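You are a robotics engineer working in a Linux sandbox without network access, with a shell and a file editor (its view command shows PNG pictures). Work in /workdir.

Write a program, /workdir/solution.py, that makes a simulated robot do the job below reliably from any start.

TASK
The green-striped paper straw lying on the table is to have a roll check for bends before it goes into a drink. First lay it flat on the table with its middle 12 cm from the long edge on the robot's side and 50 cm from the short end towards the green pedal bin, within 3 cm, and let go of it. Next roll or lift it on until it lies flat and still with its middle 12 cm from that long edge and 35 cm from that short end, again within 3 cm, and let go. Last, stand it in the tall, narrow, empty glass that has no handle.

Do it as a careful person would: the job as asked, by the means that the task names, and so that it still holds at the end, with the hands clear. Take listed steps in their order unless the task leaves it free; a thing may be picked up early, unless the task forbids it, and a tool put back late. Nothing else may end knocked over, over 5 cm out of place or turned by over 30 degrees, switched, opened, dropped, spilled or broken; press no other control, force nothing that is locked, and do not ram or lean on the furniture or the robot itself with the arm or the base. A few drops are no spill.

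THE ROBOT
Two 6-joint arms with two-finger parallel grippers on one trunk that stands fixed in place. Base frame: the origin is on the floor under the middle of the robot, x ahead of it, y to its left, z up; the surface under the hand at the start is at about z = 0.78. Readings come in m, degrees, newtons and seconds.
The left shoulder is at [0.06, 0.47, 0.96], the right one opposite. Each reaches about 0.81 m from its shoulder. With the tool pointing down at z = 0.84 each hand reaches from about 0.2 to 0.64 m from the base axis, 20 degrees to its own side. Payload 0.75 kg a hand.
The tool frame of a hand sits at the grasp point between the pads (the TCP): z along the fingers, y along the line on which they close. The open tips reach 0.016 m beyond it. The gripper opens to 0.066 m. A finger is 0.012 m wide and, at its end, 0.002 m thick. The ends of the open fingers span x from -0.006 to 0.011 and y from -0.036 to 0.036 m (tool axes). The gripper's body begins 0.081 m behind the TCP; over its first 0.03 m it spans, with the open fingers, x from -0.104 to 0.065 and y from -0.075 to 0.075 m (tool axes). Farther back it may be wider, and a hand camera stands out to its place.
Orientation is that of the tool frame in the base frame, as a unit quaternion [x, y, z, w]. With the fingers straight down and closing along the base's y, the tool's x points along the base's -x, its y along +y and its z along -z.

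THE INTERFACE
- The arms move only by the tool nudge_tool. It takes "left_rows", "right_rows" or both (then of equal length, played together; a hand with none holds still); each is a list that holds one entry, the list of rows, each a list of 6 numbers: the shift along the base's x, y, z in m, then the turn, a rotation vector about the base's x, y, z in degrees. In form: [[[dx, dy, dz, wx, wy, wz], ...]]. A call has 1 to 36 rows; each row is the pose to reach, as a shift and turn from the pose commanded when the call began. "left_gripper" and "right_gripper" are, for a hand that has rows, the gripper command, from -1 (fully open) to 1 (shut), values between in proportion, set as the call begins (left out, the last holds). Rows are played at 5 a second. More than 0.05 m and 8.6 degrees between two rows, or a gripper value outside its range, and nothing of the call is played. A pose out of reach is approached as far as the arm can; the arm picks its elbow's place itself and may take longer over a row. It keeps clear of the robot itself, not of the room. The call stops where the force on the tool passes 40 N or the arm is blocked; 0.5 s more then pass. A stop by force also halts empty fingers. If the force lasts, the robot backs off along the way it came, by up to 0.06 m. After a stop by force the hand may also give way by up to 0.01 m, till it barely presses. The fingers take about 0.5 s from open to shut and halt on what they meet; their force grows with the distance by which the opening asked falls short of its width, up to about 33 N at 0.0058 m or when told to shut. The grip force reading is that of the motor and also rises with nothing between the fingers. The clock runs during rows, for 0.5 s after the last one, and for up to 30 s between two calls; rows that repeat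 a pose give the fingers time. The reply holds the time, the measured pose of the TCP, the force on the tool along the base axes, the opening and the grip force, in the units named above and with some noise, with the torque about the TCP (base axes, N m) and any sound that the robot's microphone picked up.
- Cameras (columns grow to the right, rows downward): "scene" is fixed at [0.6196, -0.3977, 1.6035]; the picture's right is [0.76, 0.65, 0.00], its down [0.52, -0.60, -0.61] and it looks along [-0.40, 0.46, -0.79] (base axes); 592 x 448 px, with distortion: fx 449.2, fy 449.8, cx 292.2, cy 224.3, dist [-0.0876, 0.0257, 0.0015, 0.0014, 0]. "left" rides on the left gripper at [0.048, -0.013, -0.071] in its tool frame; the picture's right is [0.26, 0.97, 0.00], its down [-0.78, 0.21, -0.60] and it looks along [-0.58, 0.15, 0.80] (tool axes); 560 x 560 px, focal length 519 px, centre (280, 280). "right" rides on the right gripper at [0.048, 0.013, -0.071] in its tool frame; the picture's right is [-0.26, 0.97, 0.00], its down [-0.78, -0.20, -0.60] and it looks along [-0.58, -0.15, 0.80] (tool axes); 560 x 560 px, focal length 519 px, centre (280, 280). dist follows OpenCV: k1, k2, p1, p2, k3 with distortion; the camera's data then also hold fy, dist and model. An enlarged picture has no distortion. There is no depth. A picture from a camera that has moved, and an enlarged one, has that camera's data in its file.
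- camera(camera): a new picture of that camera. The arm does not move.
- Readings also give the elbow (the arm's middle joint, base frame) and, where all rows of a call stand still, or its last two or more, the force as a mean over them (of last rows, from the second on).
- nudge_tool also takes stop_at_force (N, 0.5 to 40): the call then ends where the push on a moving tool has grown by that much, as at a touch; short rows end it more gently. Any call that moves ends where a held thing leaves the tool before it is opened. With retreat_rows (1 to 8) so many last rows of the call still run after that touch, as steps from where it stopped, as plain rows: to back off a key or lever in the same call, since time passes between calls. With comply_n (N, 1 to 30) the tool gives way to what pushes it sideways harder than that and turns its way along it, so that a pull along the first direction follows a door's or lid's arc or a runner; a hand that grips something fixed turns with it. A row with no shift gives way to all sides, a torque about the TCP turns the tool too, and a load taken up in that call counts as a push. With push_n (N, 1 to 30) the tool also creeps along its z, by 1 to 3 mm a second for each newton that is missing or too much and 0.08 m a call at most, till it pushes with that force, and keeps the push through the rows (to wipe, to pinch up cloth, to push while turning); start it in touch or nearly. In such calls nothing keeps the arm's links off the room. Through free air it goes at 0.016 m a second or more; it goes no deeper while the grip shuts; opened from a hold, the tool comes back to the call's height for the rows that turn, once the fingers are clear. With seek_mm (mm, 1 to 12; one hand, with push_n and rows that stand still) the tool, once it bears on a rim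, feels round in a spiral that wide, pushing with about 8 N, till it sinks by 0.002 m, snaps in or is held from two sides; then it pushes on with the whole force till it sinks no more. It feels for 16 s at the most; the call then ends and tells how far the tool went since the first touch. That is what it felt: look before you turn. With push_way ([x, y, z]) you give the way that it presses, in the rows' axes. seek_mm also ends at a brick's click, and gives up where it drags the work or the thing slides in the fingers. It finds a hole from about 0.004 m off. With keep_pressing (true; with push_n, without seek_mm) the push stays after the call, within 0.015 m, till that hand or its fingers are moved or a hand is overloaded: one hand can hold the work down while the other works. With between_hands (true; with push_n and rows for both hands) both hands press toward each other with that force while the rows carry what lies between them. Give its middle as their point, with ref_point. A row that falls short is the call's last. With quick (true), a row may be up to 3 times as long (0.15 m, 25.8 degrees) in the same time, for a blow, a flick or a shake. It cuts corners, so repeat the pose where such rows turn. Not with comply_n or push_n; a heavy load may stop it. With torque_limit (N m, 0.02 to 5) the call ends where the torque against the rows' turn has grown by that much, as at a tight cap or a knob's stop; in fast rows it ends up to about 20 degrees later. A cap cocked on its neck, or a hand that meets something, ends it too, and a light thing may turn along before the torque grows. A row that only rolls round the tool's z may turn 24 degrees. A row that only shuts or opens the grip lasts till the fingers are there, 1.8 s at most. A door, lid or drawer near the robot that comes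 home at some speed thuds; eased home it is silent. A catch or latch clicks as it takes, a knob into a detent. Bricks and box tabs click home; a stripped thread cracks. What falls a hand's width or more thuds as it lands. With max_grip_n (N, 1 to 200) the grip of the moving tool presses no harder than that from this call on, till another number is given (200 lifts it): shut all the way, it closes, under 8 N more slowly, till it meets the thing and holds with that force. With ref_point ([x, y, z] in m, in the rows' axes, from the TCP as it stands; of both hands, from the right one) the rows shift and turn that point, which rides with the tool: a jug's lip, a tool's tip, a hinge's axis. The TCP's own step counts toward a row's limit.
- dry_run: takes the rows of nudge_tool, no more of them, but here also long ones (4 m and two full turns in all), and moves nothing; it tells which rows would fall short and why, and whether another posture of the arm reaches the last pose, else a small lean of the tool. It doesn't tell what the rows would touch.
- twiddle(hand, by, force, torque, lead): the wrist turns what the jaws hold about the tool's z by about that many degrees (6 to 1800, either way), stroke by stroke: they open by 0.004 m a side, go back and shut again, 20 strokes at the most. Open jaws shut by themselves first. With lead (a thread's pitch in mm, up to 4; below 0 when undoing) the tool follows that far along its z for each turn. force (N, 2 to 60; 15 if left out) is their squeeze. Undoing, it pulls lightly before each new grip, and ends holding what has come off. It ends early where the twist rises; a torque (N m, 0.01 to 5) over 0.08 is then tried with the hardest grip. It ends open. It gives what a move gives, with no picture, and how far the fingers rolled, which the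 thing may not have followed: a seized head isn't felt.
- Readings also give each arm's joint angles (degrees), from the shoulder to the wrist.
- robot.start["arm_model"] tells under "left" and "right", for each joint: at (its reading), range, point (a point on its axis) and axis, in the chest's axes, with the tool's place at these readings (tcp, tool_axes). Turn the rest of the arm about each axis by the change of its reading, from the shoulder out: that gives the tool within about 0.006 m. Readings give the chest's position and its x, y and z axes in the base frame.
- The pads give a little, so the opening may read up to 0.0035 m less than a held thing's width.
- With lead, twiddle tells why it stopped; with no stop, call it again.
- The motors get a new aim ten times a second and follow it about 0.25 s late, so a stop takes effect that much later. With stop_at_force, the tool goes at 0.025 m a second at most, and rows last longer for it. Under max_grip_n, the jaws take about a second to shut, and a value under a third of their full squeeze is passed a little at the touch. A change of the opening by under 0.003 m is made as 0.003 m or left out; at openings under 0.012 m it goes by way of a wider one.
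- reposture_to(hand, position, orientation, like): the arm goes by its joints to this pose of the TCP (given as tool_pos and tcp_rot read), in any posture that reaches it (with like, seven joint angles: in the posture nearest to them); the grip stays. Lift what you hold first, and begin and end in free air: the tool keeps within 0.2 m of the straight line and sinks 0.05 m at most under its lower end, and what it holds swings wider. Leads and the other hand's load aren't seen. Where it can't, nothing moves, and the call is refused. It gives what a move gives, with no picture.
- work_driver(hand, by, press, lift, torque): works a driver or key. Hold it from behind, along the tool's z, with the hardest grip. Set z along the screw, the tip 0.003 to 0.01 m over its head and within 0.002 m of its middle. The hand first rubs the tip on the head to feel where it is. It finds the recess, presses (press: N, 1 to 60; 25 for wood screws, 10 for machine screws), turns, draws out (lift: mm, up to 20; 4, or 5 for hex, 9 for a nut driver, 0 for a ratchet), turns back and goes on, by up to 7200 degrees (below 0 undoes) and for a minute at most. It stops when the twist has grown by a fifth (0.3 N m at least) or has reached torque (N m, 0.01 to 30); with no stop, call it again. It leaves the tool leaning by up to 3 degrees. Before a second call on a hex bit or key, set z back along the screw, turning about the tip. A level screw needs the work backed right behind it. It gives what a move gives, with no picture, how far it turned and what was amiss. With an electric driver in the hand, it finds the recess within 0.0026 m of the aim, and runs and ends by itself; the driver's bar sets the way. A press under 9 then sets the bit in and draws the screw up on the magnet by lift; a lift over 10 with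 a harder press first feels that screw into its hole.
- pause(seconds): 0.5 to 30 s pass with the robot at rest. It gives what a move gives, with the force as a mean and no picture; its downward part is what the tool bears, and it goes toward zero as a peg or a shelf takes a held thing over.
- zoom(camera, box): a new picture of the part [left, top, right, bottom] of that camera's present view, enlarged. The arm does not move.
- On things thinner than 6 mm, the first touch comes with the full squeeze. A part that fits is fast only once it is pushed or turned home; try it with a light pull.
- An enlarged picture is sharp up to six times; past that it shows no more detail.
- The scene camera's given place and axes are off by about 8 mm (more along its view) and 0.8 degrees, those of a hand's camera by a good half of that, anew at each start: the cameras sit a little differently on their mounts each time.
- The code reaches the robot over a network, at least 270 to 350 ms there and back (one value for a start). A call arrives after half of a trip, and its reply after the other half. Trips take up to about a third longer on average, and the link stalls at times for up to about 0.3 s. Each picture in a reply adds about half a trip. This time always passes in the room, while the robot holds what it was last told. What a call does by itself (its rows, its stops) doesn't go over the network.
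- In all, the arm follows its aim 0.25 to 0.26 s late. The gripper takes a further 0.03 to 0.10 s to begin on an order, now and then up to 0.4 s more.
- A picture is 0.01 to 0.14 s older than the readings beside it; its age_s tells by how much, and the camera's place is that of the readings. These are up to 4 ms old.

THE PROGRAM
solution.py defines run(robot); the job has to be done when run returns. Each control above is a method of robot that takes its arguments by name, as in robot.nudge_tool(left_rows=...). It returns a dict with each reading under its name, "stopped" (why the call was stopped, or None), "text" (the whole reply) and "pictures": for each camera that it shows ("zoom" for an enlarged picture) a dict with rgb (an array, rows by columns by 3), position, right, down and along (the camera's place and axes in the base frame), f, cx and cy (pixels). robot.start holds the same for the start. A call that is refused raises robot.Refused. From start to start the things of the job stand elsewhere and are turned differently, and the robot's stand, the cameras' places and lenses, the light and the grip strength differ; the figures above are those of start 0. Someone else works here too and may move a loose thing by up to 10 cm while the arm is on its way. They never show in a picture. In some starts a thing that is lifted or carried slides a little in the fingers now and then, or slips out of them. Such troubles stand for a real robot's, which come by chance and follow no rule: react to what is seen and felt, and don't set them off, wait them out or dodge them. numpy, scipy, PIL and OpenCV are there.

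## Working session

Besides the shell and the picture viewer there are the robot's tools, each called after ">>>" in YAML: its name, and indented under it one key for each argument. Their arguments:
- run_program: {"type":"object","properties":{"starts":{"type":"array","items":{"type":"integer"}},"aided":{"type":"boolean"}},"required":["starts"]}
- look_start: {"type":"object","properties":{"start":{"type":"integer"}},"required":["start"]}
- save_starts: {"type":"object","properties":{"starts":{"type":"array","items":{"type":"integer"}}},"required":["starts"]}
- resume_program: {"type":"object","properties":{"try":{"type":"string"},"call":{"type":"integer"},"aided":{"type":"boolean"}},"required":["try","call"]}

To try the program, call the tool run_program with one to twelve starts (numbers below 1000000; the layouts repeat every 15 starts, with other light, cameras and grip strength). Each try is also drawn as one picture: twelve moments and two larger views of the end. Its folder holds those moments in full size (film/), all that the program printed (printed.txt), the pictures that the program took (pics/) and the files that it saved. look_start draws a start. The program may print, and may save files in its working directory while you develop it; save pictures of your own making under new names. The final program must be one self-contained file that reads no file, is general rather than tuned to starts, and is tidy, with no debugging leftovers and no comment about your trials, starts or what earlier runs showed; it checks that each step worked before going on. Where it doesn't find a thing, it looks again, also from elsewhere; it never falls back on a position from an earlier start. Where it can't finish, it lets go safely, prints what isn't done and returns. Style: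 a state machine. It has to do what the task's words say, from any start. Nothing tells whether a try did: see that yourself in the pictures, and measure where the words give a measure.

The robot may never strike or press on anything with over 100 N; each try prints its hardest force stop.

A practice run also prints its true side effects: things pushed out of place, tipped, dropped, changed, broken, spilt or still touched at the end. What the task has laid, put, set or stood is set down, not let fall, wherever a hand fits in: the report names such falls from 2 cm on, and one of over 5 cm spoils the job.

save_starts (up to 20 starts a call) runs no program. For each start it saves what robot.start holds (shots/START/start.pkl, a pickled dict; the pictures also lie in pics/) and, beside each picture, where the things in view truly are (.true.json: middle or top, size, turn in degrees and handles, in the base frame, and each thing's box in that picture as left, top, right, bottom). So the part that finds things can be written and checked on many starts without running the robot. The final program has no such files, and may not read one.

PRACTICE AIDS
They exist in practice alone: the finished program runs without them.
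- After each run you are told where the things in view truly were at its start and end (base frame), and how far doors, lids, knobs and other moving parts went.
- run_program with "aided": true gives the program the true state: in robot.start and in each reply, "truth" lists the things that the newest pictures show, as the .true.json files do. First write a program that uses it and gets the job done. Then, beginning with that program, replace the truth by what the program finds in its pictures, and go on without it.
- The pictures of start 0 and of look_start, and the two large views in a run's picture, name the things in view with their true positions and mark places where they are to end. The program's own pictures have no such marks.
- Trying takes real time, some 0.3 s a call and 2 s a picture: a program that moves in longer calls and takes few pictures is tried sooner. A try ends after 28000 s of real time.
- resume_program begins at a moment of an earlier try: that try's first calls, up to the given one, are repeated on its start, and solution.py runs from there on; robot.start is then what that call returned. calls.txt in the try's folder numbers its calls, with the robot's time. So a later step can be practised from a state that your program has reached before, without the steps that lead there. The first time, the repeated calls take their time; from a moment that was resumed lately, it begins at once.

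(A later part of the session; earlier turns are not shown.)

View /tmp/m.png

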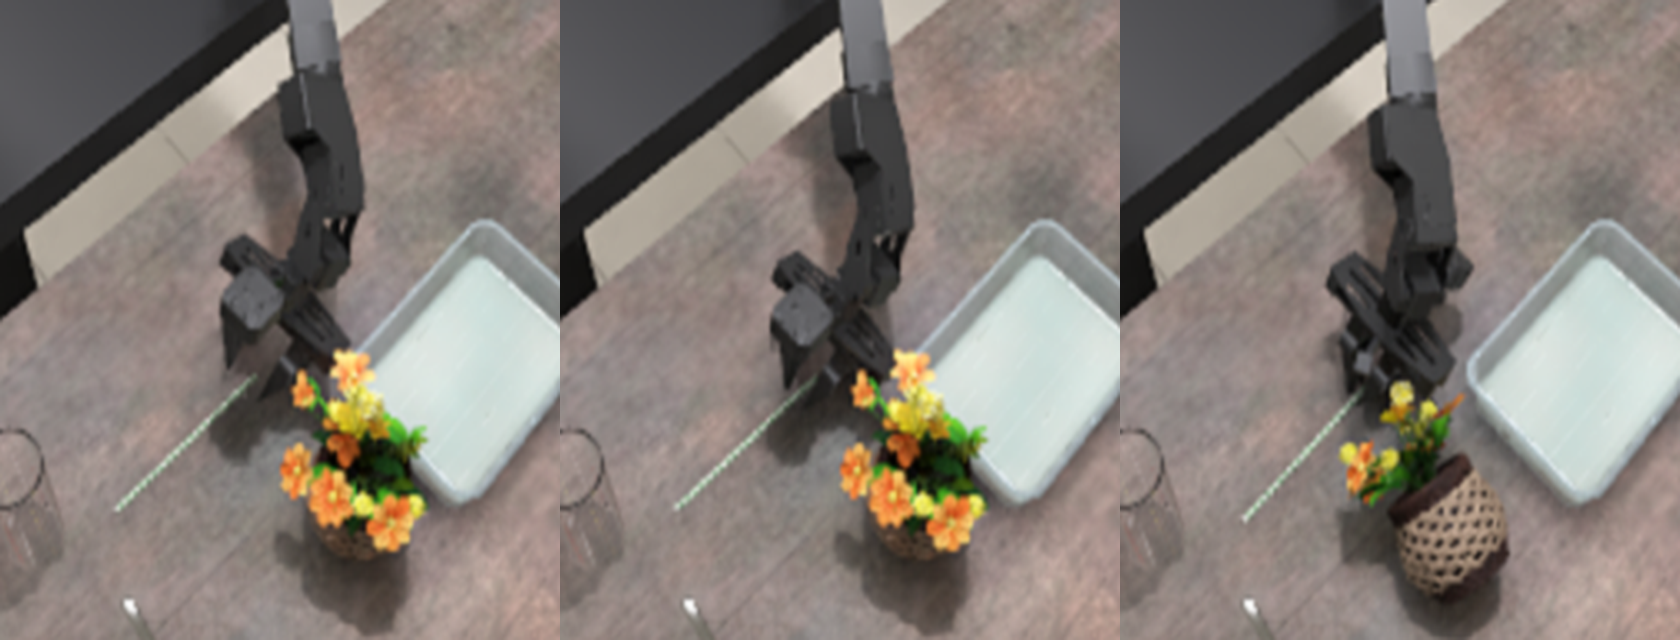

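```bash
cd /workdir; ls; ls dev; cat dev/p_head.py dev/p_arm.py
```

```text
dev
pics
runs
shots
solution.py
start0
build.sh
camerr.py
creeps.py
dumps
dumps.py
ed.py
geo.py
grips.py
grips2.py
grips3.py
mkdump.py
p_arm.py
p_dbg.py
p_dbg_force.py
p_find.py
p_head.py
p_job.py
p_plan.py
p_vision.py
res.py
solution_022_dbg.py
summ.py
t1.py
t10.py
t11.py
t2.py
t3.py
t4.py
t5.py
t6.py
t7.py
t8.py
t9.py
util.py
x_air.py
x_dump.py
x_grip.py
x_grip2.py
x_grip3.py
x_grip4.py
x_grip5.py
x_grip6.py
"""Roll check of a paper straw: lay it on two marks of the table, then stand it in the tall glass.

The cameras are first brought into agreement on the table's grain. That gives the table's edges,
and from them the marks. Every pick is planned from fresh pictures and checked afterwards.
"""
import itertools
from collections import Counter
from contextlib import suppress
from dataclasses import dataclass
from enum import Enum, auto

import cv2
import numpy as np
from scipy.ndimage import distance_transform_edt, label, map_coordinates
from scipy.optimize import least_squares
from scipy.spatial.transform import Rotation

# The job. Marks are (from the near long edge, from the short end on the bin's side, the robot's right).
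MARKS = ((0.12, 0.50), (0.12, 0.35))
TABLE_Z = 0.78
STRAW_LENGTH, STRAW_RADIUS = 0.197, 0.003
GLASS_RADIUS, GLASS_HEIGHT, GLASS_FOOT = 0.031, 0.15, 0.014
STRAW_Z, RIM_Z = TABLE_Z + STRAW_RADIUS, TABLE_Z + GLASS_HEIGHT

# The robot.
FULL_OPENING = 0.066
GRIP_STEP = 0.002
DRAG_FORCE = 0.5                          # more than the grip reads in free air
HEIGHT_DOUBT = 0.009                      # the fingertips may be this much lower than they are read
TIP_REACH = 0.016
CAMERA_TO_TCP, CAMERA_SLANT = 0.087, 36
STAND_FRONT, STAND_TOP = 0.185, 0.835
MAX_ROWS = 36

# How the job is done.
PINCH = np.array([0.0025, 0.0, 0.013])    # where the straw lies between the pads, in tool axes
PICK_OPENING, NEAR_OPENING = 0.044, 0.013
HOLD_FORCES = (2.6, 1.0)                  # hoped for at first, and enough in the end; the straw bears both
HOVER = 0.07                              # back along the fingers, for a last look before a pick
CARRY_HEIGHT = 0.03
TRAVEL_Z = TABLE_Z + 0.25                 # clears the glass and the other things
RIM_CLEARANCE = 0.045                     # of the straw's lower end while it is aimed at the glass
MARK_TOLERANCE = 0.02

UP = np.array([0.0, 0.0, 1.0])


class Hindered(Exception):
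    """A move could not be made, or was stopped."""


def level(degrees):
    a = np.radians(degrees)
    return np.stack([np.cos(a), np.sin(a), np.zeros_like(a)], axis=-1)


def bearing(v):
    return np.degrees(np.arctan2(v[..., 1], v[..., 0]))


def unit(v):
    return v / np.maximum(np.linalg.norm(v, axis=-1, keepdims=True), 1e-9)


def wrap(degrees):
    return (degrees + 180) % 360 - 180


def ramp(value, zero, one):
    return np.maximum((value - zero) / (one - zero), 0)


def angle_about(axis, a, b):
    return np.degrees(np.arctan2((np.cross(a, b) * axis).sum(-1), (a * b).sum(-1)))


def blur(image, sigma):
    return cv2.GaussianBlur(image, (0, 0), sigma)


# ---------------------------------------------------------------- arms
# A pose is [x, y, z, heading, tilt]. The fingers always close along a level line; heading is the
# way that the hand camera faces, and tilt leans the fingers from straight down towards it (degrees).

def axes_of(pose):
    """The tool's x, y and z axes, as the columns of a matrix, for any array of poses."""
    pose = np.asarray(pose, float)
    ahead, side = level(pose[..., 3]), level(pose[..., 3] + 90)
    tilt = np.radians(pose[..., 4:5])
    x = -np.cos(tilt) * ahead - np.sin(tilt) * UP
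    z = np.sin(tilt) * ahead - np.cos(tilt) * UP
    return np.stack([x, side, z], axis=-1)


def pinching(point, heading, tilt):
    """The poses that have the pads at a point."""
    *xyz, heading, tilt = np.broadcast_arrays(*np.moveaxis(point, -1, 0), heading, tilt)
    pose = np.stack([*xyz, heading, tilt], axis=-1).astype(float)
    return shifted(pose, -axes_of(pose) @ PINCH)


def shifted(pose, shift):
    return np.concatenate([pose[..., :3] + shift, pose[..., 3:]], axis=-1)


def backed(pose, distance):
    return shifted(pose, -distance * axes_of(pose)[..., 2])


def line(start, end, count):
    return np.linspace(np.asarray(start, float), np.asarray(end, float), count, axis=-2)


class Arm:
    """One arm: what it can reach, and moves that are reckoned from where it really is."""

    def __init__(self, robot, side):
        self.robot, self.side, self.reading = robot, side, robot.start
        model = robot.start["arm_model"][side]
        chain = np.array([model["point"][k] for k in (1, 3, 5)] + [model["tcp"]])
        self.shoulder = chain[0] + robot.start["chest position"]
        self.upper, self.fore, self.hand = np.linalg.norm(np.diff(chain, axis=0), axis=1)
        outwards = np.sign(self.shoulder[1])
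        self.watch = np.array([*(self.shoulder + [0.23, -0.02 * outwards, 0.12]), -60 * outwards, 10])

    @property
    def position(self):
        return np.array(self.reading[self.side + "_tool_pos"], float)

    @property
    def axes(self):
        return Rotation.from_quat(self.reading[self.side + "_tcp_rot"]).as_matrix()

    @property
    def pose(self):
        _, y, z = self.axes.T
        heading = bearing(y) - 90
        return np.array([*self.position, heading, np.degrees(np.arctan2(z @ level(heading), -z[2]))])

    @property
    def pinch(self):
        return self.position + self.axes @ PINCH

    @property
    def opening(self):
        return self.reading[self.side + "_gripper_width"]

    @property
    def squeeze(self):
        return self.reading[self.side + "_grip_force"]

    @property
    def holds_straw(self):
        return 0.002 < self.opening < 0.008 and self.squeeze > 0.6

    def posture(self, poses):
        """Elbow, wrist, the wrist's three angles and the distance from shoulder to wrist."""
        axes = axes_of(poses)
        wrist = poses[..., :3] - self.hand * axes[..., 2]
        out = wrist - self.shoulder
        span = np.linalg.norm(out, axis=-1)
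        cosine = (self.upper ** 2 + span ** 2 - self.fore ** 2) / (2 * self.upper * span)
        rise = (np.arcsin(out[..., 2] / span) + np.arccos(np.clip(cosine, -1, 1)))[..., None]
        elbow = self.shoulder + self.upper * (np.cos(rise) * level(bearing(out)) + np.sin(rise) * UP)
        forearm = unit(wrist - elbow)
        hinge = unit(np.cross(forearm, axes[..., 2]))
        angles = np.stack([angle_about(forearm, level(bearing(out) + 90), hinge),
                           angle_about(hinge, forearm, axes[..., 2]),
                           angle_about(axes[..., 2], hinge, axes[..., 1])], axis=-1)
        return elbow, wrist, angles, span

    def strain(self, poses):
        """0 where the arm is at ease; 1 and more where it is near a limit or its wrist is straight."""
        _, _, angles, span = self.posture(poses)
        roll, bend, spin = np.moveaxis(np.abs(angles), -1, 0)
        full = self.upper + self.fore
        return np.max([ramp(span, full - 0.09, full - 0.02), ramp(span, 0.28, 0.2), ramp(roll, 100, 150),
                       ramp(bend, 40, 18), ramp(bend, 100, 118), ramp(spin, 130, 162)], axis=0)

    def raised(self, pose, z=TRAVEL_Z):
        """A pose taken up to a height, and drawn in towards the shoulder as far as that needs."""
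        pose = shifted(pose, max(z - pose[2], 0) * UP)
        out = self.posture(pose)[1] - self.shoulder
        room = np.sqrt(max((self.upper + self.fore - 0.05) ** 2 - out[2] ** 2, 0.04))
        return shifted(pose, -max(np.hypot(*out[:2]) - room, 0) * level(bearing(out)))

    def can_follow(self, way):
        strain = self.strain(way)
        return np.abs(np.diff(self.posture(way)[2], axis=0)).max() < 45 and strain.max() < max(1.2, strain[0] + 0.1)

    def way(self, start, end):
        """The straight way between two poses, turning the way round that the wrist allows, or None."""
        ways = (line(start, [*end[:3], start[3] + turn, end[4]], 25) for turn in both_turns(start[3], end[3]))
        return next((way for way in ways if self.can_follow(way)), None)

    def nearest(self, way):
        """Which pose of a way the tool is closest to."""
        turns = np.abs(wrap(way - self.pose)[:, 3:]).sum(axis=1)
        return int(np.argmin(np.linalg.norm(way[:, :3] - self.position, axis=1) + 0.002 * turns))

    def call(self, rows, opening=None):
        """Play rows. False if they were cut short because the straw stirred in the fingers, which still hold it."""
        options = {self.side + "_rows": [np.asarray(rows, float).tolist()]}
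        if opening is not None:
            options[self.side + "_gripper"] = float(1 - 2 * opening / FULL_OPENING)
        self.reading = self.robot.nudge_tool(**options)
        stopped = self.reading["stopped"]
        if stopped and not ("left the tool" in stopped and self.holds_straw):
            raise Hindered(stopped)
        return not stopped

    def follow(self, way, gently=False, opening=None):
        """Go along a way that begins about where the tool is."""
        for _ in range(6):
            if self.play(way, gently, opening):
                return
            way = way[min(self.nearest(way), len(way) - 2):]
        raise Hindered("the straw keeps sliding in the fingers")

    def play(self, way, gently, opening):
        step, turn = (0.018, 5) if gently else (0.035, 7)
        steps = np.diff(way, axis=0)
        progress = np.append(0, np.cumsum(np.maximum(np.linalg.norm(steps[:, :3], axis=1) / step,
                                                     np.linalg.norm(steps[:, 3:], axis=1) / turn) + 1e-6))
        count = int(progress[-1] + np.linalg.norm(way[0, :3] - self.position) / step) + 1
        poses = np.column_stack([np.interp(np.linspace(0, progress[-1], count + 1), progress, c) for c in way.T])
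        for first in range(0, count, MAX_ROWS):
            part = poses[first:first + MAX_ROWS + 1]
            fade = np.linspace(1, 0, len(part))[1:, None]
            askew = Rotation.from_matrix(self.axes @ axes_of(part[0]).T).as_rotvec()
            shifts = part[1:, :3] + fade * (self.position - part[0, :3]) - self.position
            turns = Rotation.from_rotvec(fade * askew) * Rotation.from_matrix(axes_of(part[1:]) @ self.axes.T)
            if not self.call(np.hstack([shifts, turns.as_rotvec(degrees=True)]), opening):
                return False
        return True

    def move(self, goal, gently=False, opening=None):
        way = self.way(self.pose, goal)
        if way is None:
            raise Hindered(f"the {self.side} arm has no straight way to {np.round(goal, 3)}")
        self.follow(way, gently, opening)

    def settle(self, goal, tolerance):
        """Soft joints leave the tool short of its aim: go on asking until it is there."""
        for _ in range(4):
            if np.linalg.norm(goal[:3] - self.position) < tolerance:
                return
            self.move(goal, gently=True)

    def travel(self, goal, opening=None):
        """Take the empty hand to a high pose, over the top of everything."""
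        if self.position[2] < TRAVEL_Z - 0.03:
            self.move(self.raised(self.pose))
        if self.way(self.pose, goal) is None:
            self.move(np.array([*self.watch[:3], 0, 0]))
        if np.abs(goal[:3] - self.position).max() > 0.02 or np.abs(wrap(goal - self.pose)[3:]).max() > 5:
            self.move(goal, opening=opening)

    def rise(self, distance):
        self.call([[0, 0, distance, 0, 0, 0]])

    def touch_down(self, goal):
        """Sink by millimetres until several steps get nowhere. True if that is at the table's height."""
        self.move(shifted(goal, HEIGHT_DOUBT * UP), gently=True)
        heights = [self.position[2]]
        for _ in range(45):
            self.rise(-0.001)
            heights.append(self.position[2])
            low = heights[-1] < goal[2] + HEIGHT_DOUBT
            steps = 4 if low else 10
            if len(heights) > steps and heights[-1 - steps] - heights[-1] < 0.00015 * steps:
                return low
        return False

    def grip(self, opening):
        with suppress(Hindered):
            self.call(np.zeros((2, 6)), opening)

    def feel_table(self):
        """Make sure that the fingertips are down: then they drag as they close."""
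        for _ in range(6):
            self.grip(NEAR_OPENING)
            if self.squeeze > DRAG_FORCE:
                return True
            self.grip(2 * NEAR_OPENING)
            self.rise(-0.002)
        return False

    def grip_lightly(self):
        """Close in short stages, so that the straw lines up with the pads before it takes any force.

        Fingers that meet something well short of the opening asked follow up with their full squeeze,
        so each stage asks for little less than the gap that the last one has cleared. Narrow openings
        come in fixed steps, counted from twice the opening that the stroke begins at.
        """
        gap = 3 * STRAW_RADIUS
        self.rise(0.003)
        for wanted in np.linspace(*HOLD_FORCES, 24):
            self.grip(NEAR_OPENING)
            self.grip(gap - (gap - 2 * self.opening) % GRIP_STEP + GRIP_STEP / 3)
            if self.opening > 2 * STRAW_RADIUS and self.squeeze > DRAG_FORCE:
                self.rise(0.003)
            elif self.squeeze > wanted or self.opening < 1.5 * STRAW_RADIUS:
                break
            else:
                gap = np.clip(self.opening, 2 * STRAW_RADIUS, gap)
        return self.holds_straw


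def both_turns(start, end):
    short = wrap(end - start)
    return short, short - np.copysign(360, short)
```

```bash
cd /workdir; cat dev/p_plan.py dev/p_job.py
```

```text
# ---------------------------------------------------------------- planning

FINGERS = np.array([(x * wide, y * apart, z) for x in (-1, 1) for y in (-1, 0, 1)
                    for z, wide, apart in ((0.016, 0.008, 0.026), (-0.02, 0.016, 0.04), (-0.05, 0.022, 0.053))])
HOUSING = np.array([*itertools.product((-0.035, 0.035), np.linspace(-0.075, 0.075, 5), (-0.081, -0.115)),
                    *itertools.product((-0.104, -0.07), (-0.03, 0.03), (-0.081, -0.13)),
                    *itertools.product((0.065,), (-0.03, 0, 0.03), (-0.06, -0.11))])
LINK_RADIUS = 0.045
HEADINGS = np.arange(0.0, 360.0, 15.0)
TILTS = np.arange(-30.0, 41.0, 10.0)
OFFSETS = np.array([-0.072, -0.06, -0.03, 0.0, 0.03, 0.06, 0.072])
NEVER = 1000.0


@dataclass
class Plan:
    """A pick and what follows it. The straw's middle lies `offset` ahead of the pads."""
    arm: Arm
    offset: float
    pick: np.ndarray
    way: np.ndarray
    target: np.ndarray


def holding(middle, heading, tilt, offset):
    """The poses that hold a level straw."""
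    return pinching(middle - np.asarray(offset)[..., None] * level(heading), heading, tilt)


def upright_tilt(tilt, offset):
    """The tilt at which the longer part of the straw points down."""
    return tilt - 90 * np.sign(offset)


def straw_in_tool(tilt, offset):
    """The ends of a straw that was picked up level, in tool axes."""
    ahead = axes_of([0, 0, 0, 0, tilt]).T @ level(0.0)
    return PINCH + (offset + np.array([[-0.5], [0.5]]) * STRAW_LENGTH) * ahead


class Planner:
    """Chooses hand, grip and the straw's turn, with an eye on the steps that are still to come."""

    def __init__(self, arms, table, rim, clutter, tried):
        self.arms, self.table, self.rim, self.clutter = arms, table, rim, clutter
        self.tried = tried    # how often each (side, offset) has been used in vain

    def spot(self, step):
        """Where to lay the straw for a mark: a little aside if the glass crowds it."""
        mark = self.table.point(*MARKS[step])
        away = (mark - self.rim) * [1, 1, 0]
        return mark + unit(away) * np.clip(0.075 - np.linalg.norm(away), 0, 0.014)

    def from_glass(self, points):
        aside = np.linalg.norm((points - self.rim)[..., :2], axis=-1) - GLASS_RADIUS
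        return np.hypot(aside.clip(0), (points[..., 2] - RIM_Z).clip(0))

    def from_clutter(self, points):
        index = np.moveaxis((points - CLUTTER_LOW) / VOXEL, -1, 0)
        return map_coordinates(self.clutter, index, order=1, mode="nearest")

    def pose_cost(self, arm, poses):
        """How awkward or crowded the poses are for the arm and its hand."""
        elbow, wrist, _, _ = arm.posture(poses)
        turned = np.swapaxes(axes_of(poses), -1, -2)
        fingers, housing = (poses[..., None, :3] + points @ turned for points in (FINGERS, HOUSING))
        links = np.concatenate([line(backed(poses, 0.14)[..., :3], wrist, 2), line(wrist, elbow, 6)], axis=-2)

        def gap(distance):
            return np.min([distance(fingers).min(-1), distance(housing).min(-1),
                           distance(links).min(-1) - LINK_RADIUS], axis=0)

        glass = gap(self.from_glass)
        stand = gap(lambda p: np.hypot((p[..., 0] - STAND_FRONT).clip(0), (p[..., 2] - STAND_TOP).clip(0)))
        table = housing[..., 2].min(-1) - TABLE_Z
        tight = np.stack([arm.strain(poses), ramp(glass, 0.05, 0.012), ramp(stand, 0.04, 0.015), ramp(table, 0.04, 0.02)])
        return (tight ** 2).sum(0) + NEVER * (tight.max(0) > 1) + 6 * ramp(gap(self.from_clutter), 0.07, 0) ** 2

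    def straw_cost(self, ends):
        points = line(ends[..., 0, :], ends[..., 1, :], 15)
        glass = ramp(self.from_glass(points).min(-1), 0.04, 0.012)
        return glass ** 2 + NEVER * (glass > 1) + 2 * ramp(self.from_clutter(points).min(-1), 0.03, 0) ** 2

    def hold_costs(self, middle, headings):
        """The cost of holding the lying straw, by arm, heading, tilt and offset."""
        heading, tilt, offset = np.meshgrid(headings, TILTS, OFFSETS, indexing="ij")
        poses = holding(middle, heading, tilt, offset)
        habit = 0.25 * (tilt / 30) ** 2 + 0.1 * (offset / 0.07) ** 2
        return np.array([np.maximum(self.pose_cost(arm, poses), self.pose_cost(arm, backed(poses, HOVER))) + habit
                         for arm in self.arms])

    def lay_costs(self, middle):
        ends = middle + level(HEADINGS)[:, None] * np.array([[-0.5], [0.5]]) * STRAW_LENGTH
        return self.hold_costs(middle, HEADINGS) + self.straw_cost(ends)[:, None, None]

    def over_glass(self, heading, tilt, offset, z):
        """The poses that hold the straw upright with its lower end at height z on the glass's axis."""
        point = self.rim + (z - self.rim[2] + STRAW_LENGTH / 2 + np.abs(offset))[..., None] * UP
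        return pinching(point, heading, upright_tilt(tilt, offset))

    def stand_costs(self):
        heading, tilt, offset = np.meshgrid(HEADINGS, TILTS, OFFSETS, indexing="ij")
        poses = np.array([self.over_glass(heading, tilt, offset, z)
                          for z in np.linspace(TABLE_Z + GLASS_FOOT, RIM_Z + RIM_CLEARANCE, 6)])
        poses = np.concatenate([poses, backed(poses[:1], HOVER)])
        return np.array([self.pose_cost(arm, poses).max(0) for arm in self.arms]) + NEVER * (np.abs(offset) < 0.05)

    def outlook(self, middle, next_costs):
        """The cost of ending a step at `middle`, counting the best way to go on from there."""
        lay = self.lay_costs(middle)
        onward = (self.hold_costs(middle, HEADINGS) + next_costs.min(axis=1, keepdims=True)).min(axis=(0, 2, 3))
        onward = np.minimum(onward, np.roll(onward, len(HEADINGS) // 2))
        return lay + np.minimum(onward, 10)[:, None, None]

    def plan(self, straw, step):
        """The best plan for a step; failing that, one that lays the straw in a handier place; or None."""
        costs = self.stand_costs()
        for later in reversed(range(step, len(MARKS))):
            costs = self.outlook(self.spot(later), costs)
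        plan = self.best_plan(straw, costs, self.spot(step) if step < len(MARKS) else None)
        for spot in ((0.15, 0.45), (0.15, 0.62), (0.2, 0.12)):
            if plan is None:
                middle = self.table.point(*spot)
                plan = self.best_plan(straw, self.outlook(middle, costs), middle, limit=10)
        return plan

    def best_plan(self, straw, end_costs, target, limit=NEVER):
        headings = bearing(straw.way) + np.array([0, 180])
        turns = np.abs(wrap(HEADINGS - headings[:, None]))[..., None, None]
        costs = self.hold_costs(straw.middle, headings)[:, :, None] + end_costs[:, None] + 0.002 * turns
        tried = np.array([[self.tried[arm.side, offset] for offset in OFFSETS] for arm in self.arms])
        costs += 0.3 * tried[:, None, None, None] ** 2
        best, best_cost = None, limit
        for flat in np.argsort(costs, axis=None)[:400]:
            index = np.unravel_index(flat, costs.shape)
            if costs[index] >= best_cost:
                break
            arm, start, end, tilt, offset = (v[k] for v, k in zip((self.arms, headings, HEADINGS, TILTS, OFFSETS), index))
            pick = holding(straw.middle, start, tilt, offset)
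            for way in self.ways(arm, straw.middle, pick, end, offset, target):
                cost = costs[index] + self.way_cost(arm, pick, way, offset)
                if cost < best_cost:
                    best, best_cost = Plan(arm, offset, pick, way, target), cost
        return best

    def ways(self, arm, middle, pick, heading, offset, target):
        """Ways for the hand from a pick: low over the table to a target, or up and over the glass."""
        lifted = shifted(pick, CARRY_HEIGHT * UP)
        for turn in both_turns(pick[3], heading):
            if target is None:
                high = arm.raised(pick, RIM_Z + 0.13)
                over = self.over_glass(pick[3] + turn, pick[4], offset, RIM_Z + RIM_CLEARANCE)
                yield np.vstack([line(lifted, high, 10), line(high, over, 25)[1:]])
                continue
            progress = np.linspace(0, 1, 25)
            for early, late in ((0, 1), (0.5, 1), (0, 0.5)):
                turned = pick[3] + turn * np.clip((progress - early) / (late - early), 0, 1)
                yield holding(line(middle, target, 25) + CARRY_HEIGHT * UP, turned, pick[4], offset)

    def way_cost(self, arm, pick, way, offset):
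        if not arm.can_follow(way):
            return NEVER
        hover = backed(pick, HOVER)
        ends = way[:, None, :3] + straw_in_tool(pick[4], offset) @ np.swapaxes(axes_of(way), -1, -2)
        coming = self.pose_cost(arm, line(hover, arm.raised(hover), 6))
        carrying = self.pose_cost(arm, way) + self.straw_cost(ends)
        return 0.5 * (coming.max() + carrying.max()) + 0.001 * abs(way[-1, 3] - way[0, 3]) + NEVER * (
            max(coming.max(), carrying.max()) >= NEVER)

    def viewpoints(self, arm, point, busy, seen_from):
        """Poses from which `arm` sees a point from a new side and stays clear of the other arm, the best first."""
        heading, distance, z = np.meshgrid(np.arange(0.0, 360.0, 10.0), [0.2, 0.27, 0.33, 0.4], [1.05, 1.1])
        heading, distance, z = heading.ravel(), distance.ravel(), z.ravel()
        tilt = np.degrees(np.arctan2(distance + 0.07, z + 0.04 - point[2])) - CAMERA_SLANT
        poses = pinching(point - distance[:, None] * level(heading) + (z - point[2])[:, None] * UP, heading, tilt)
        elbow, wrist, _, _ = busy.posture(busy.pose)
        other = np.vstack([line(busy.position, wrist, 5), line(wrist, elbow, 5)])
        own = line(poses[:, :3], arm.posture(poses)[1], 5)
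        apart = np.linalg.norm(own[:, :, None] - other, axis=-1).min(axis=(1, 2))
        costs = (self.pose_cost(arm, poses) + ramp(apart, 0.32, 0.2) ** 2 + NEVER * (apart < 0.2)
                 + 3 * np.abs(distance - 0.3) + (level(heading) @ level(bearing(point - seen_from))) ** 4)
        chosen = []
        for k in np.argsort(costs):
            if costs[k] < NEVER and all(abs(wrap(heading[k] - pose[3])) >= 30 for pose in chosen):
                chosen.append(poses[k])
        return chosen[:3]

# ---------------------------------------------------------------- looking

class Eyes:
    """Takes pictures and gives them corrected cameras."""

    def __init__(self, robot):
        self.robot = robot
        self.reference = Picture(robot.start["pictures"]["scene"], "scene")
        self.table_grain = None

    def take(self, camera):
        return Picture(self.robot.camera(camera=camera)["pictures"][camera], camera)

    def hands(self, *arms):
        """Pictures from hand cameras; those that can't be tied to the table are left out."""
        return [tied for arm in arms for tied in calibrate([self.take(arm.side)], self.table_grain)]

    def scene(self, point=None, reach=None):
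        """The scene picture, or the part within `reach` of a point, enlarged."""
        if point is None:
            picture = self.take("scene")
        else:
            size = self.reference.size
            half = size * min(reach / self.reference.pixel_size(point) / size[1], 0.5)
            middle = np.clip(self.reference.project(point), half, size - half)
            box = [int(v) for v in (*(middle - half), *(middle + half))]
            picture = Picture(self.robot.zoom(camera="scene", box=box)["pictures"]["zoom"], "scene")
        picture.place, picture.axes = self.reference.place, self.reference.axes
        return picture


def sightings_in(pictures):
    return [seen for seen in map(find_straw, pictures) if seen]


# ---------------------------------------------------------------- the job

class State(Enum):
    SURVEY = auto()
    LOOK = auto()
    PICK = auto()
    LAY = auto()
    STAND = auto()
    RECOVER = auto()
    GIVE_UP = auto()
    END = auto()


STEPS = ("lay the straw 50 cm from the short end", "lay the straw 35 cm from the short end",
         "stand the straw in the glass")

# Poses that show the strip of table in front of the robot and its corner; a second set looks from elsewhere.
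SURVEYS = ({"right": ([0.33, -0.22, 1.08, 90, -15], [0.30, -0.42, 1.10, 90, -22], [0.42, -0.40, 1.10, -80, -15]),
            "left": ([0.33, 0.13, 1.06, -90, 0], [0.38, 0.27, 1.06, -70, -15])},
           {"right": ([0.36, -0.28, 1.06, -90, 0], [0.27, -0.50, 1.10, 70, -20], [0.45, -0.25, 1.06, 20, 0]),
            "left": ([0.28, 0.20, 1.08, -100, -10], [0.42, 0.30, 1.08, 10, 0])})


class Job:
    def __init__(self, robot):
        self.robot, self.eyes = robot, Eyes(robot)
        self.arms = [Arm(robot, side) for side in ("left", "right")]
        self.survey_pictures = [Picture(robot.start["pictures"][arm.side], arm.side) for arm in self.arms]
        self.table = self.clutter = self.rim = self.straw = self.planner = self.plan = self.held = None
        self.expected = None      # where the straw should be found next
        self.released = False     # it was just set down for the present step
        self.tried = Counter()    # the grips used so far for the present step
        self.step = self.surveys = self.misses = 0

    def run(self):
        actions = {State.SURVEY: self.survey, State.LOOK: self.look, State.PICK: self.pick, State.LAY: self.lay,
                   State.STAND: self.stand, State.RECOVER: self.recover, State.GIVE_UP: self.give_up}
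        state = State.SURVEY
        for count in itertools.count():
            if state is State.END:
                return
            if count > 40:
                state = State.GIVE_UP
            try:
                state = actions[state]()
            except (Hindered, self.robot.Refused) as trouble:
                print(f"{state.name}: {trouble}")
                state = State.RECOVER

    def tour(self, poses):
        """Pictures from a set of survey poses."""
        self.stand_by()
        for arm in self.arms:
            for pose in poses[arm.side]:
                arm.travel(np.array(pose, float))
                yield self.eyes.take(arm.side)
            arm.travel(arm.watch)

    def stand_by(self):
        for arm in sorted(self.arms, key=lambda a: a.position[2]):
            arm.travel(arm.watch, opening=FULL_OPENING)

    def survey(self):
        """Calibrate the cameras, then find the table's edges and the glass."""
        if self.surveys > len(SURVEYS):
            print("The table's corner or the glass could not be found.")
            return State.GIVE_UP
        self.surveys += 1
        self.survey_pictures += self.tour(SURVEYS[(self.surveys - 1) % len(SURVEYS)])
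        self.eyes.reference = self.eyes.take("scene")
        pictures = calibrate([self.eyes.reference] + self.survey_pictures)
        if self.eyes.reference not in pictures or len(pictures) < 4:
            return State.SURVEY
        grains = np.array([grain(picture) for picture in pictures])
        edges = [find_edge(pictures, grains, inwards) for inwards in (0, 90)]
        if None in edges or abs(edges[0][0] @ edges[1][0]) > 0.05:
            return State.SURVEY
        table = Table(*edges)
        self.rim = find_rim(pictures, table.point(0.2, 0.45), np.array([0.25, 0.5]), needed=2)
        if self.rim is None:
            return State.SURVEY
        on_top = table.measure(TABLE_CELLS).min(axis=-1) > 0
        self.eyes.table_grain = (on_top * grains.sum(axis=0) / np.maximum((grains != 0).sum(axis=0), 1)).astype(np.float32)
        self.clutter = Clutter(table, self.eyes.reference, [p for p in pictures if p.camera != "scene"])
        self.table, self.expected = table, table.point(0.16, 0.58)
        return State.LOOK

    def look(self):
        """With the hands clear, see how things lie, check the last step and plan the next."""
        self.stand_by()
        pictures = [self.eyes.scene(), *self.eyes.hands(*self.arms)]
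        rim = find_rim([self.eyes.scene(self.rim, 0.16), *pictures], self.rim, 0.16)
        if rim is None:
            print("The glass is not where it was.")
            return State.SURVEY
        self.rim = rim
        self.planner = Planner(self.arms, self.table, rim, self.clutter.distances(pictures[0], pictures[1:]), self.tried)
        self.straw = self.search_straw(pictures[1:])
        if self.straw is None:
            self.misses += 1
            print("The straw was not found.")
            return State.GIVE_UP if self.misses > 2 else State.LOOK
        self.expected, self.misses = self.straw.middle, 0
        released, self.released = self.released, False
        if self.is_in_glass(self.straw):
            if self.step < len(MARKS):
                return State.GIVE_UP
            print("Done: the straw stands in the glass.")
            return State.END
        if released and self.step < len(MARKS):
            place = self.table.measure(self.straw.middle)
            if np.linalg.norm(place - MARKS[self.step]) < MARK_TOLERANCE and self.is_flat(self.straw):
                print(f"Done: the straw lies {place[0] * 100:.1f} cm from the edge, {place[1] * 100:.1f} cm from the end.")
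                self.step += 1
                self.tried.clear()
        self.plan = self.planner.plan(self.straw, self.step)
        if self.plan is None:
            self.misses += 1
            print("No hand can take the straw as it lies.")
            return State.GIVE_UP
        return State.PICK

    def search_straw(self, pictures):
        """Take more and more pictures until two from different places agree on the straw."""
        sightings = []
        for picture in itertools.chain(pictures, self.search_views(sightings)):
            for seen in sightings_in([picture]):
                for earlier in sightings[::-1]:
                    straw = self.explain([earlier, seen])
                    if straw:
                        self.stand_by()
                        return straw
                sightings.append(seen)
        return None

    def search_views(self, sightings):
        """Pictures of where the straw is expected, then of the whole table, then from the survey's poses."""
        tiles = [self.table.point(u, v) for u in (0.15, 0.45) for v in (0.55, 0.25, 0.85)]
        yield self.eyes.scene(self.expected, 0.17)
        for tile in tiles:
            if not any(seen.picture.camera == "scene" for seen in sightings):
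                yield self.eyes.scene(tile, 0.17)
        point = lying_straw(sightings[-1:]).middle if sightings and self.expected[2] < STRAW_Z + 0.02 else self.expected
        for arm, other in itertools.permutations(sorted(self.arms, key=lambda a: -abs(a.shoulder[1] - point[1]))):
            for pose in self.planner.viewpoints(arm, point, other, self.eyes.reference.place):
                arm.travel(pose)
                yield from self.eyes.hands(arm)
            arm.travel(arm.watch)
        for poses in SURVEYS:
            for picture in self.tour(poses):
                yield from calibrate([picture], self.eyes.table_grain)

    def explain(self, sightings):
        """The straw, if two sightings pin it down: flat on the table, in the glass or lying on something."""
        first, second = (seen.picture.place for seen in sightings)
        if np.linalg.norm(first - second) < 0.1 or sum(seen.stripes for seen in sightings) < 20:
            return None
        flat = lying_straw(sightings)
        upright = self.rim + np.array([[GLASS_FOOT], [GLASS_FOOT + STRAW_LENGTH]]) * UP - GLASS_HEIGHT * UP
        fits = [flat] + [fit_straw(sightings, guess, 0.1) for guess in (upright, flat.ends)]
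        return next((fit for fit in fits if fit.misfit < 0.007 and fit.doubt < 0.008), None)

    def is_flat(self, straw):
        return np.abs(straw.ends[:, 2] - STRAW_Z).max() < 0.008

    def is_in_glass(self, straw):
        low, high = sorted(straw.ends, key=lambda end: end[2])
        if high[2] < RIM_Z or low[2] > RIM_Z - 0.015:
            return False
        at_rim = low + (high - low) * (RIM_Z - low[2]) / (high[2] - low[2])
        return max(np.linalg.norm((point - self.rim)[:2]) for point in (low, at_rim)) < GLASS_RADIUS + 0.004

    def pick(self):
        """Come down on the straw, correcting by the hand's camera, and take it."""
        arm, pick = self.plan.arm, self.plan.pick
        self.tried[arm.side, self.plan.offset] += 1
        arm.travel(arm.raised(backed(pick, HOVER)), opening=PICK_OPENING)
        arm.move(backed(pick, HOVER), opening=PICK_OPENING)
        self.check_glass()
        straw = self.see_below(arm)
        pick = holding(straw.middle, pick[3] + wrap(bearing(straw.way) - bearing(self.straw.way)), pick[4], self.plan.offset)
        arm.move(backed(pick, 0.025), gently=True)
        arm.settle(backed(pick, 0.02), 0.005)
        if not (self.is_between_fingers(arm) and arm.touch_down(pick) and arm.feel_table()):
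            raise Hindered("the fingers did not come down beside the straw")
        if not arm.grip_lightly():
            raise Hindered("the fingers closed on nothing")
        self.held = (straw.ends - arm.position) @ arm.axes
        self.held[:, 1] = 0
        arm.move(shifted(arm.pose, CARRY_HEIGHT * UP), gently=True)
        arm.settle(shifted(pick, CARRY_HEIGHT * UP), 0.012)
        self.must_hold()
        return State.STAND if self.plan.target is None else State.LAY

    def see_below(self, arm):
        """The straw as the hand's camera sees it from close above; it must still lie as planned for."""
        picture = (self.eyes.hands(arm) or [self.eyes.take(arm.side)])[0]
        seen = find_straw(picture, least=3)
        straw = seen and lying_straw([seen], self.straw.ends)
        if not straw or np.linalg.norm(straw.ends - self.straw.ends, axis=1).max() > 0.02:
            raise Hindered("the straw is not where it was")
        return straw

    def is_between_fingers(self, arm):
        seen = find_straw(self.eyes.take(arm.side), least=3)
        if seen is None:
            return False
        ends = seen.picture.at_height(seen.pixels, STRAW_Z)
        return abs(np.cross(unit(ends[1] - ends[0]), arm.pinch - ends[0])[2]) < PICK_OPENING / 2 - 0.008

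    def check_glass(self):
        """The plan keeps clear of the glass only as long as nobody moves it."""
        rim = find_rim([self.eyes.scene(self.rim, 0.16)], self.rim, 0.12)
        if rim is not None and np.linalg.norm(rim - self.rim) > 0.02:
            raise Hindered("the glass has been moved")

    def see_held(self, pictures, doubt):
        """Where the held straw is now; it may have slid or swung in the fingers."""
        arm = self.plan.arm
        guess = arm.position + self.held @ arm.axes.T
        straw = fit_straw(sightings_in(pictures), guess, doubt, arm.pinch)
        if straw.misfit > 0.008:
            return Straw(guess, straw.misfit, doubt)
        self.held = (straw.ends - arm.position) @ arm.axes
        return straw

    def must_hold(self):
        if not self.plan.arm.holds_straw:
            raise Hindered("the straw is not in the fingers")

    def lay(self):
        """Carry the straw low over the table, bring its middle over the target and set it down."""
        arm, target = self.plan.arm, self.plan.target
        self.check_glass()
        self.expected = target
        arm.follow(self.plan.way, gently=True)
        self.must_hold()
        other = next(a for a in self.arms if a is not arm)
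        straw = self.see_held([self.eyes.scene(target, 0.16), *self.eyes.hands(other)], 0.02)
        down = shifted(self.plan.way[-1], -CARRY_HEIGHT * UP)
        down[:2] = arm.position[:2] + (target - straw.middle)[:2]
        arm.settle(shifted(down, 0.015 * UP), 0.005)
        self.must_hold()
        if not arm.touch_down(down):
            raise Hindered("something is in the way under the straw")
        self.released = True
        self.let_go(arm)
        return State.LOOK

    def let_go(self, arm):
        arm.grip(PICK_OPENING)
        arm.move(backed(arm.pose, HOVER), gently=True)

    def stand(self):
        """Turn the straw upright over the glass, aim it with two cameras, lower it to the bottom and let go."""
        arm = self.plan.arm
        other = next(a for a in self.arms if a is not arm)
        arm.follow(self.plan.way, gently=True)
        self.must_hold()
        self.expected = self.rim - GLASS_HEIGHT / 3 * UP
        pictures = []
        for pose in self.planner.viewpoints(other, self.rim + 0.02 * UP, arm, self.eyes.reference.place):
            other.travel(pose)
            pictures = self.eyes.hands(other) + pictures
            straw = self.see_straw_and_rim(pictures)
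            if straw.doubt < 0.006:
                break
        else:
            raise Hindered("the held straw can't be made out")
        for height in (RIM_Z + 0.025, RIM_Z - 0.03):
            for _ in range(4):
                self.lower_to(height)
                straw = self.see_straw_and_rim(self.eyes.hands(other))
                low = min(straw.ends, key=lambda end: end[2])
                if np.linalg.norm((low - self.rim)[:2]) < (0.008 if height > RIM_Z else 0.018):
                    break
                if height < RIM_Z:
                    raise Hindered("the straw has missed the glass")
            else:
                raise Hindered("the straw can't be brought over the glass")
        self.lower_to(TABLE_Z + GLASS_FOOT + 0.02)
        self.lower_to(TABLE_Z + GLASS_FOOT + 0.003)
        self.let_go(arm)
        return State.LOOK

    def see_straw_and_rim(self, pictures):
        arm = self.plan.arm
        pictures = [self.eyes.scene((arm.pinch + 2 * self.rim) / 3, 0.17), *pictures]
        rim = find_rim(pictures[:2], self.rim, 0.14)
        if rim is None:
            raise Hindered("the glass is not to be seen")
        self.rim = rim
        return self.see_held(pictures, 0.015)

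    def lower_to(self, height):
        """Bring the straw upright, with its lower end at a height and its part below the rim on the glass's axis."""
        arm = self.plan.arm
        low, high = sorted(self.held, key=lambda end: (arm.axes @ end)[2])
        goal = arm.pose
        lean = arm.axes @ (high - low)
        goal[4] += np.clip(np.degrees(np.arctan2(lean @ level(goal[3]), lean[2])), -20, 20)
        share = max(RIM_Z - height, 0) / 2 / STRAW_LENGTH
        goal[:2] = (self.rim - axes_of(goal) @ (low + share * (high - low)))[:2]
        goal[2] = height - (axes_of(goal) @ low)[2]
        if np.linalg.norm((goal[:3] - arm.position)[:2]) > 0.015:
            arm.move(np.array([*goal[:2], max(goal[2], arm.position[2]), *goal[3:]]), gently=True)
        arm.move(goal, gently=True)
        arm.settle(goal, 0.005)
        self.must_hold()

    def recover(self):
        """Set down what is held, and get the hands off the table."""
        for arm in self.arms:
            arm.reading = self.robot.pause(seconds=0.5)
            if self.plan and arm is self.plan.arm and arm.holds_straw:
                self.take_back(arm)
            if arm.position[2] < TRAVEL_Z - 0.03 and self.plan and arm is self.plan.arm:
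                self.let_go(arm)
        return State.LOOK if self.table else State.SURVEY

    def take_back(self, arm):
        """Carry the straw back the way it came, down to the table."""
        way = self.plan.way
        end = way[-1]
        if self.plan.target is None and np.linalg.norm(end[:3] - arm.position) < 0.25 and abs(end[4] - arm.pose[4]) < 25:
            arm.move(np.array([*arm.position[:2], end[2] + 0.01, *arm.pose[3:]]), gently=True)
            way = way[::-1]
        else:
            way = way[arm.nearest(way)::-1]
        if len(way) > 1:
            arm.move(way[0], gently=True)
            arm.follow(way, gently=True)
        arm.touch_down(shifted(arm.pose, (self.plan.pick[2] - arm.position[2]) * UP))
        self.expected = self.straw.middle

    def give_up(self):
        print("Not done:", "; ".join(STEPS[self.step:]))
        for action in (self.recover, self.stand_by):
            try:
                action()
            except (Hindered, self.robot.Refused) as trouble:
                print(f"The hands could not be cleared: {trouble}")
        return State.END


def run(robot):
    Job(robot).run()
```

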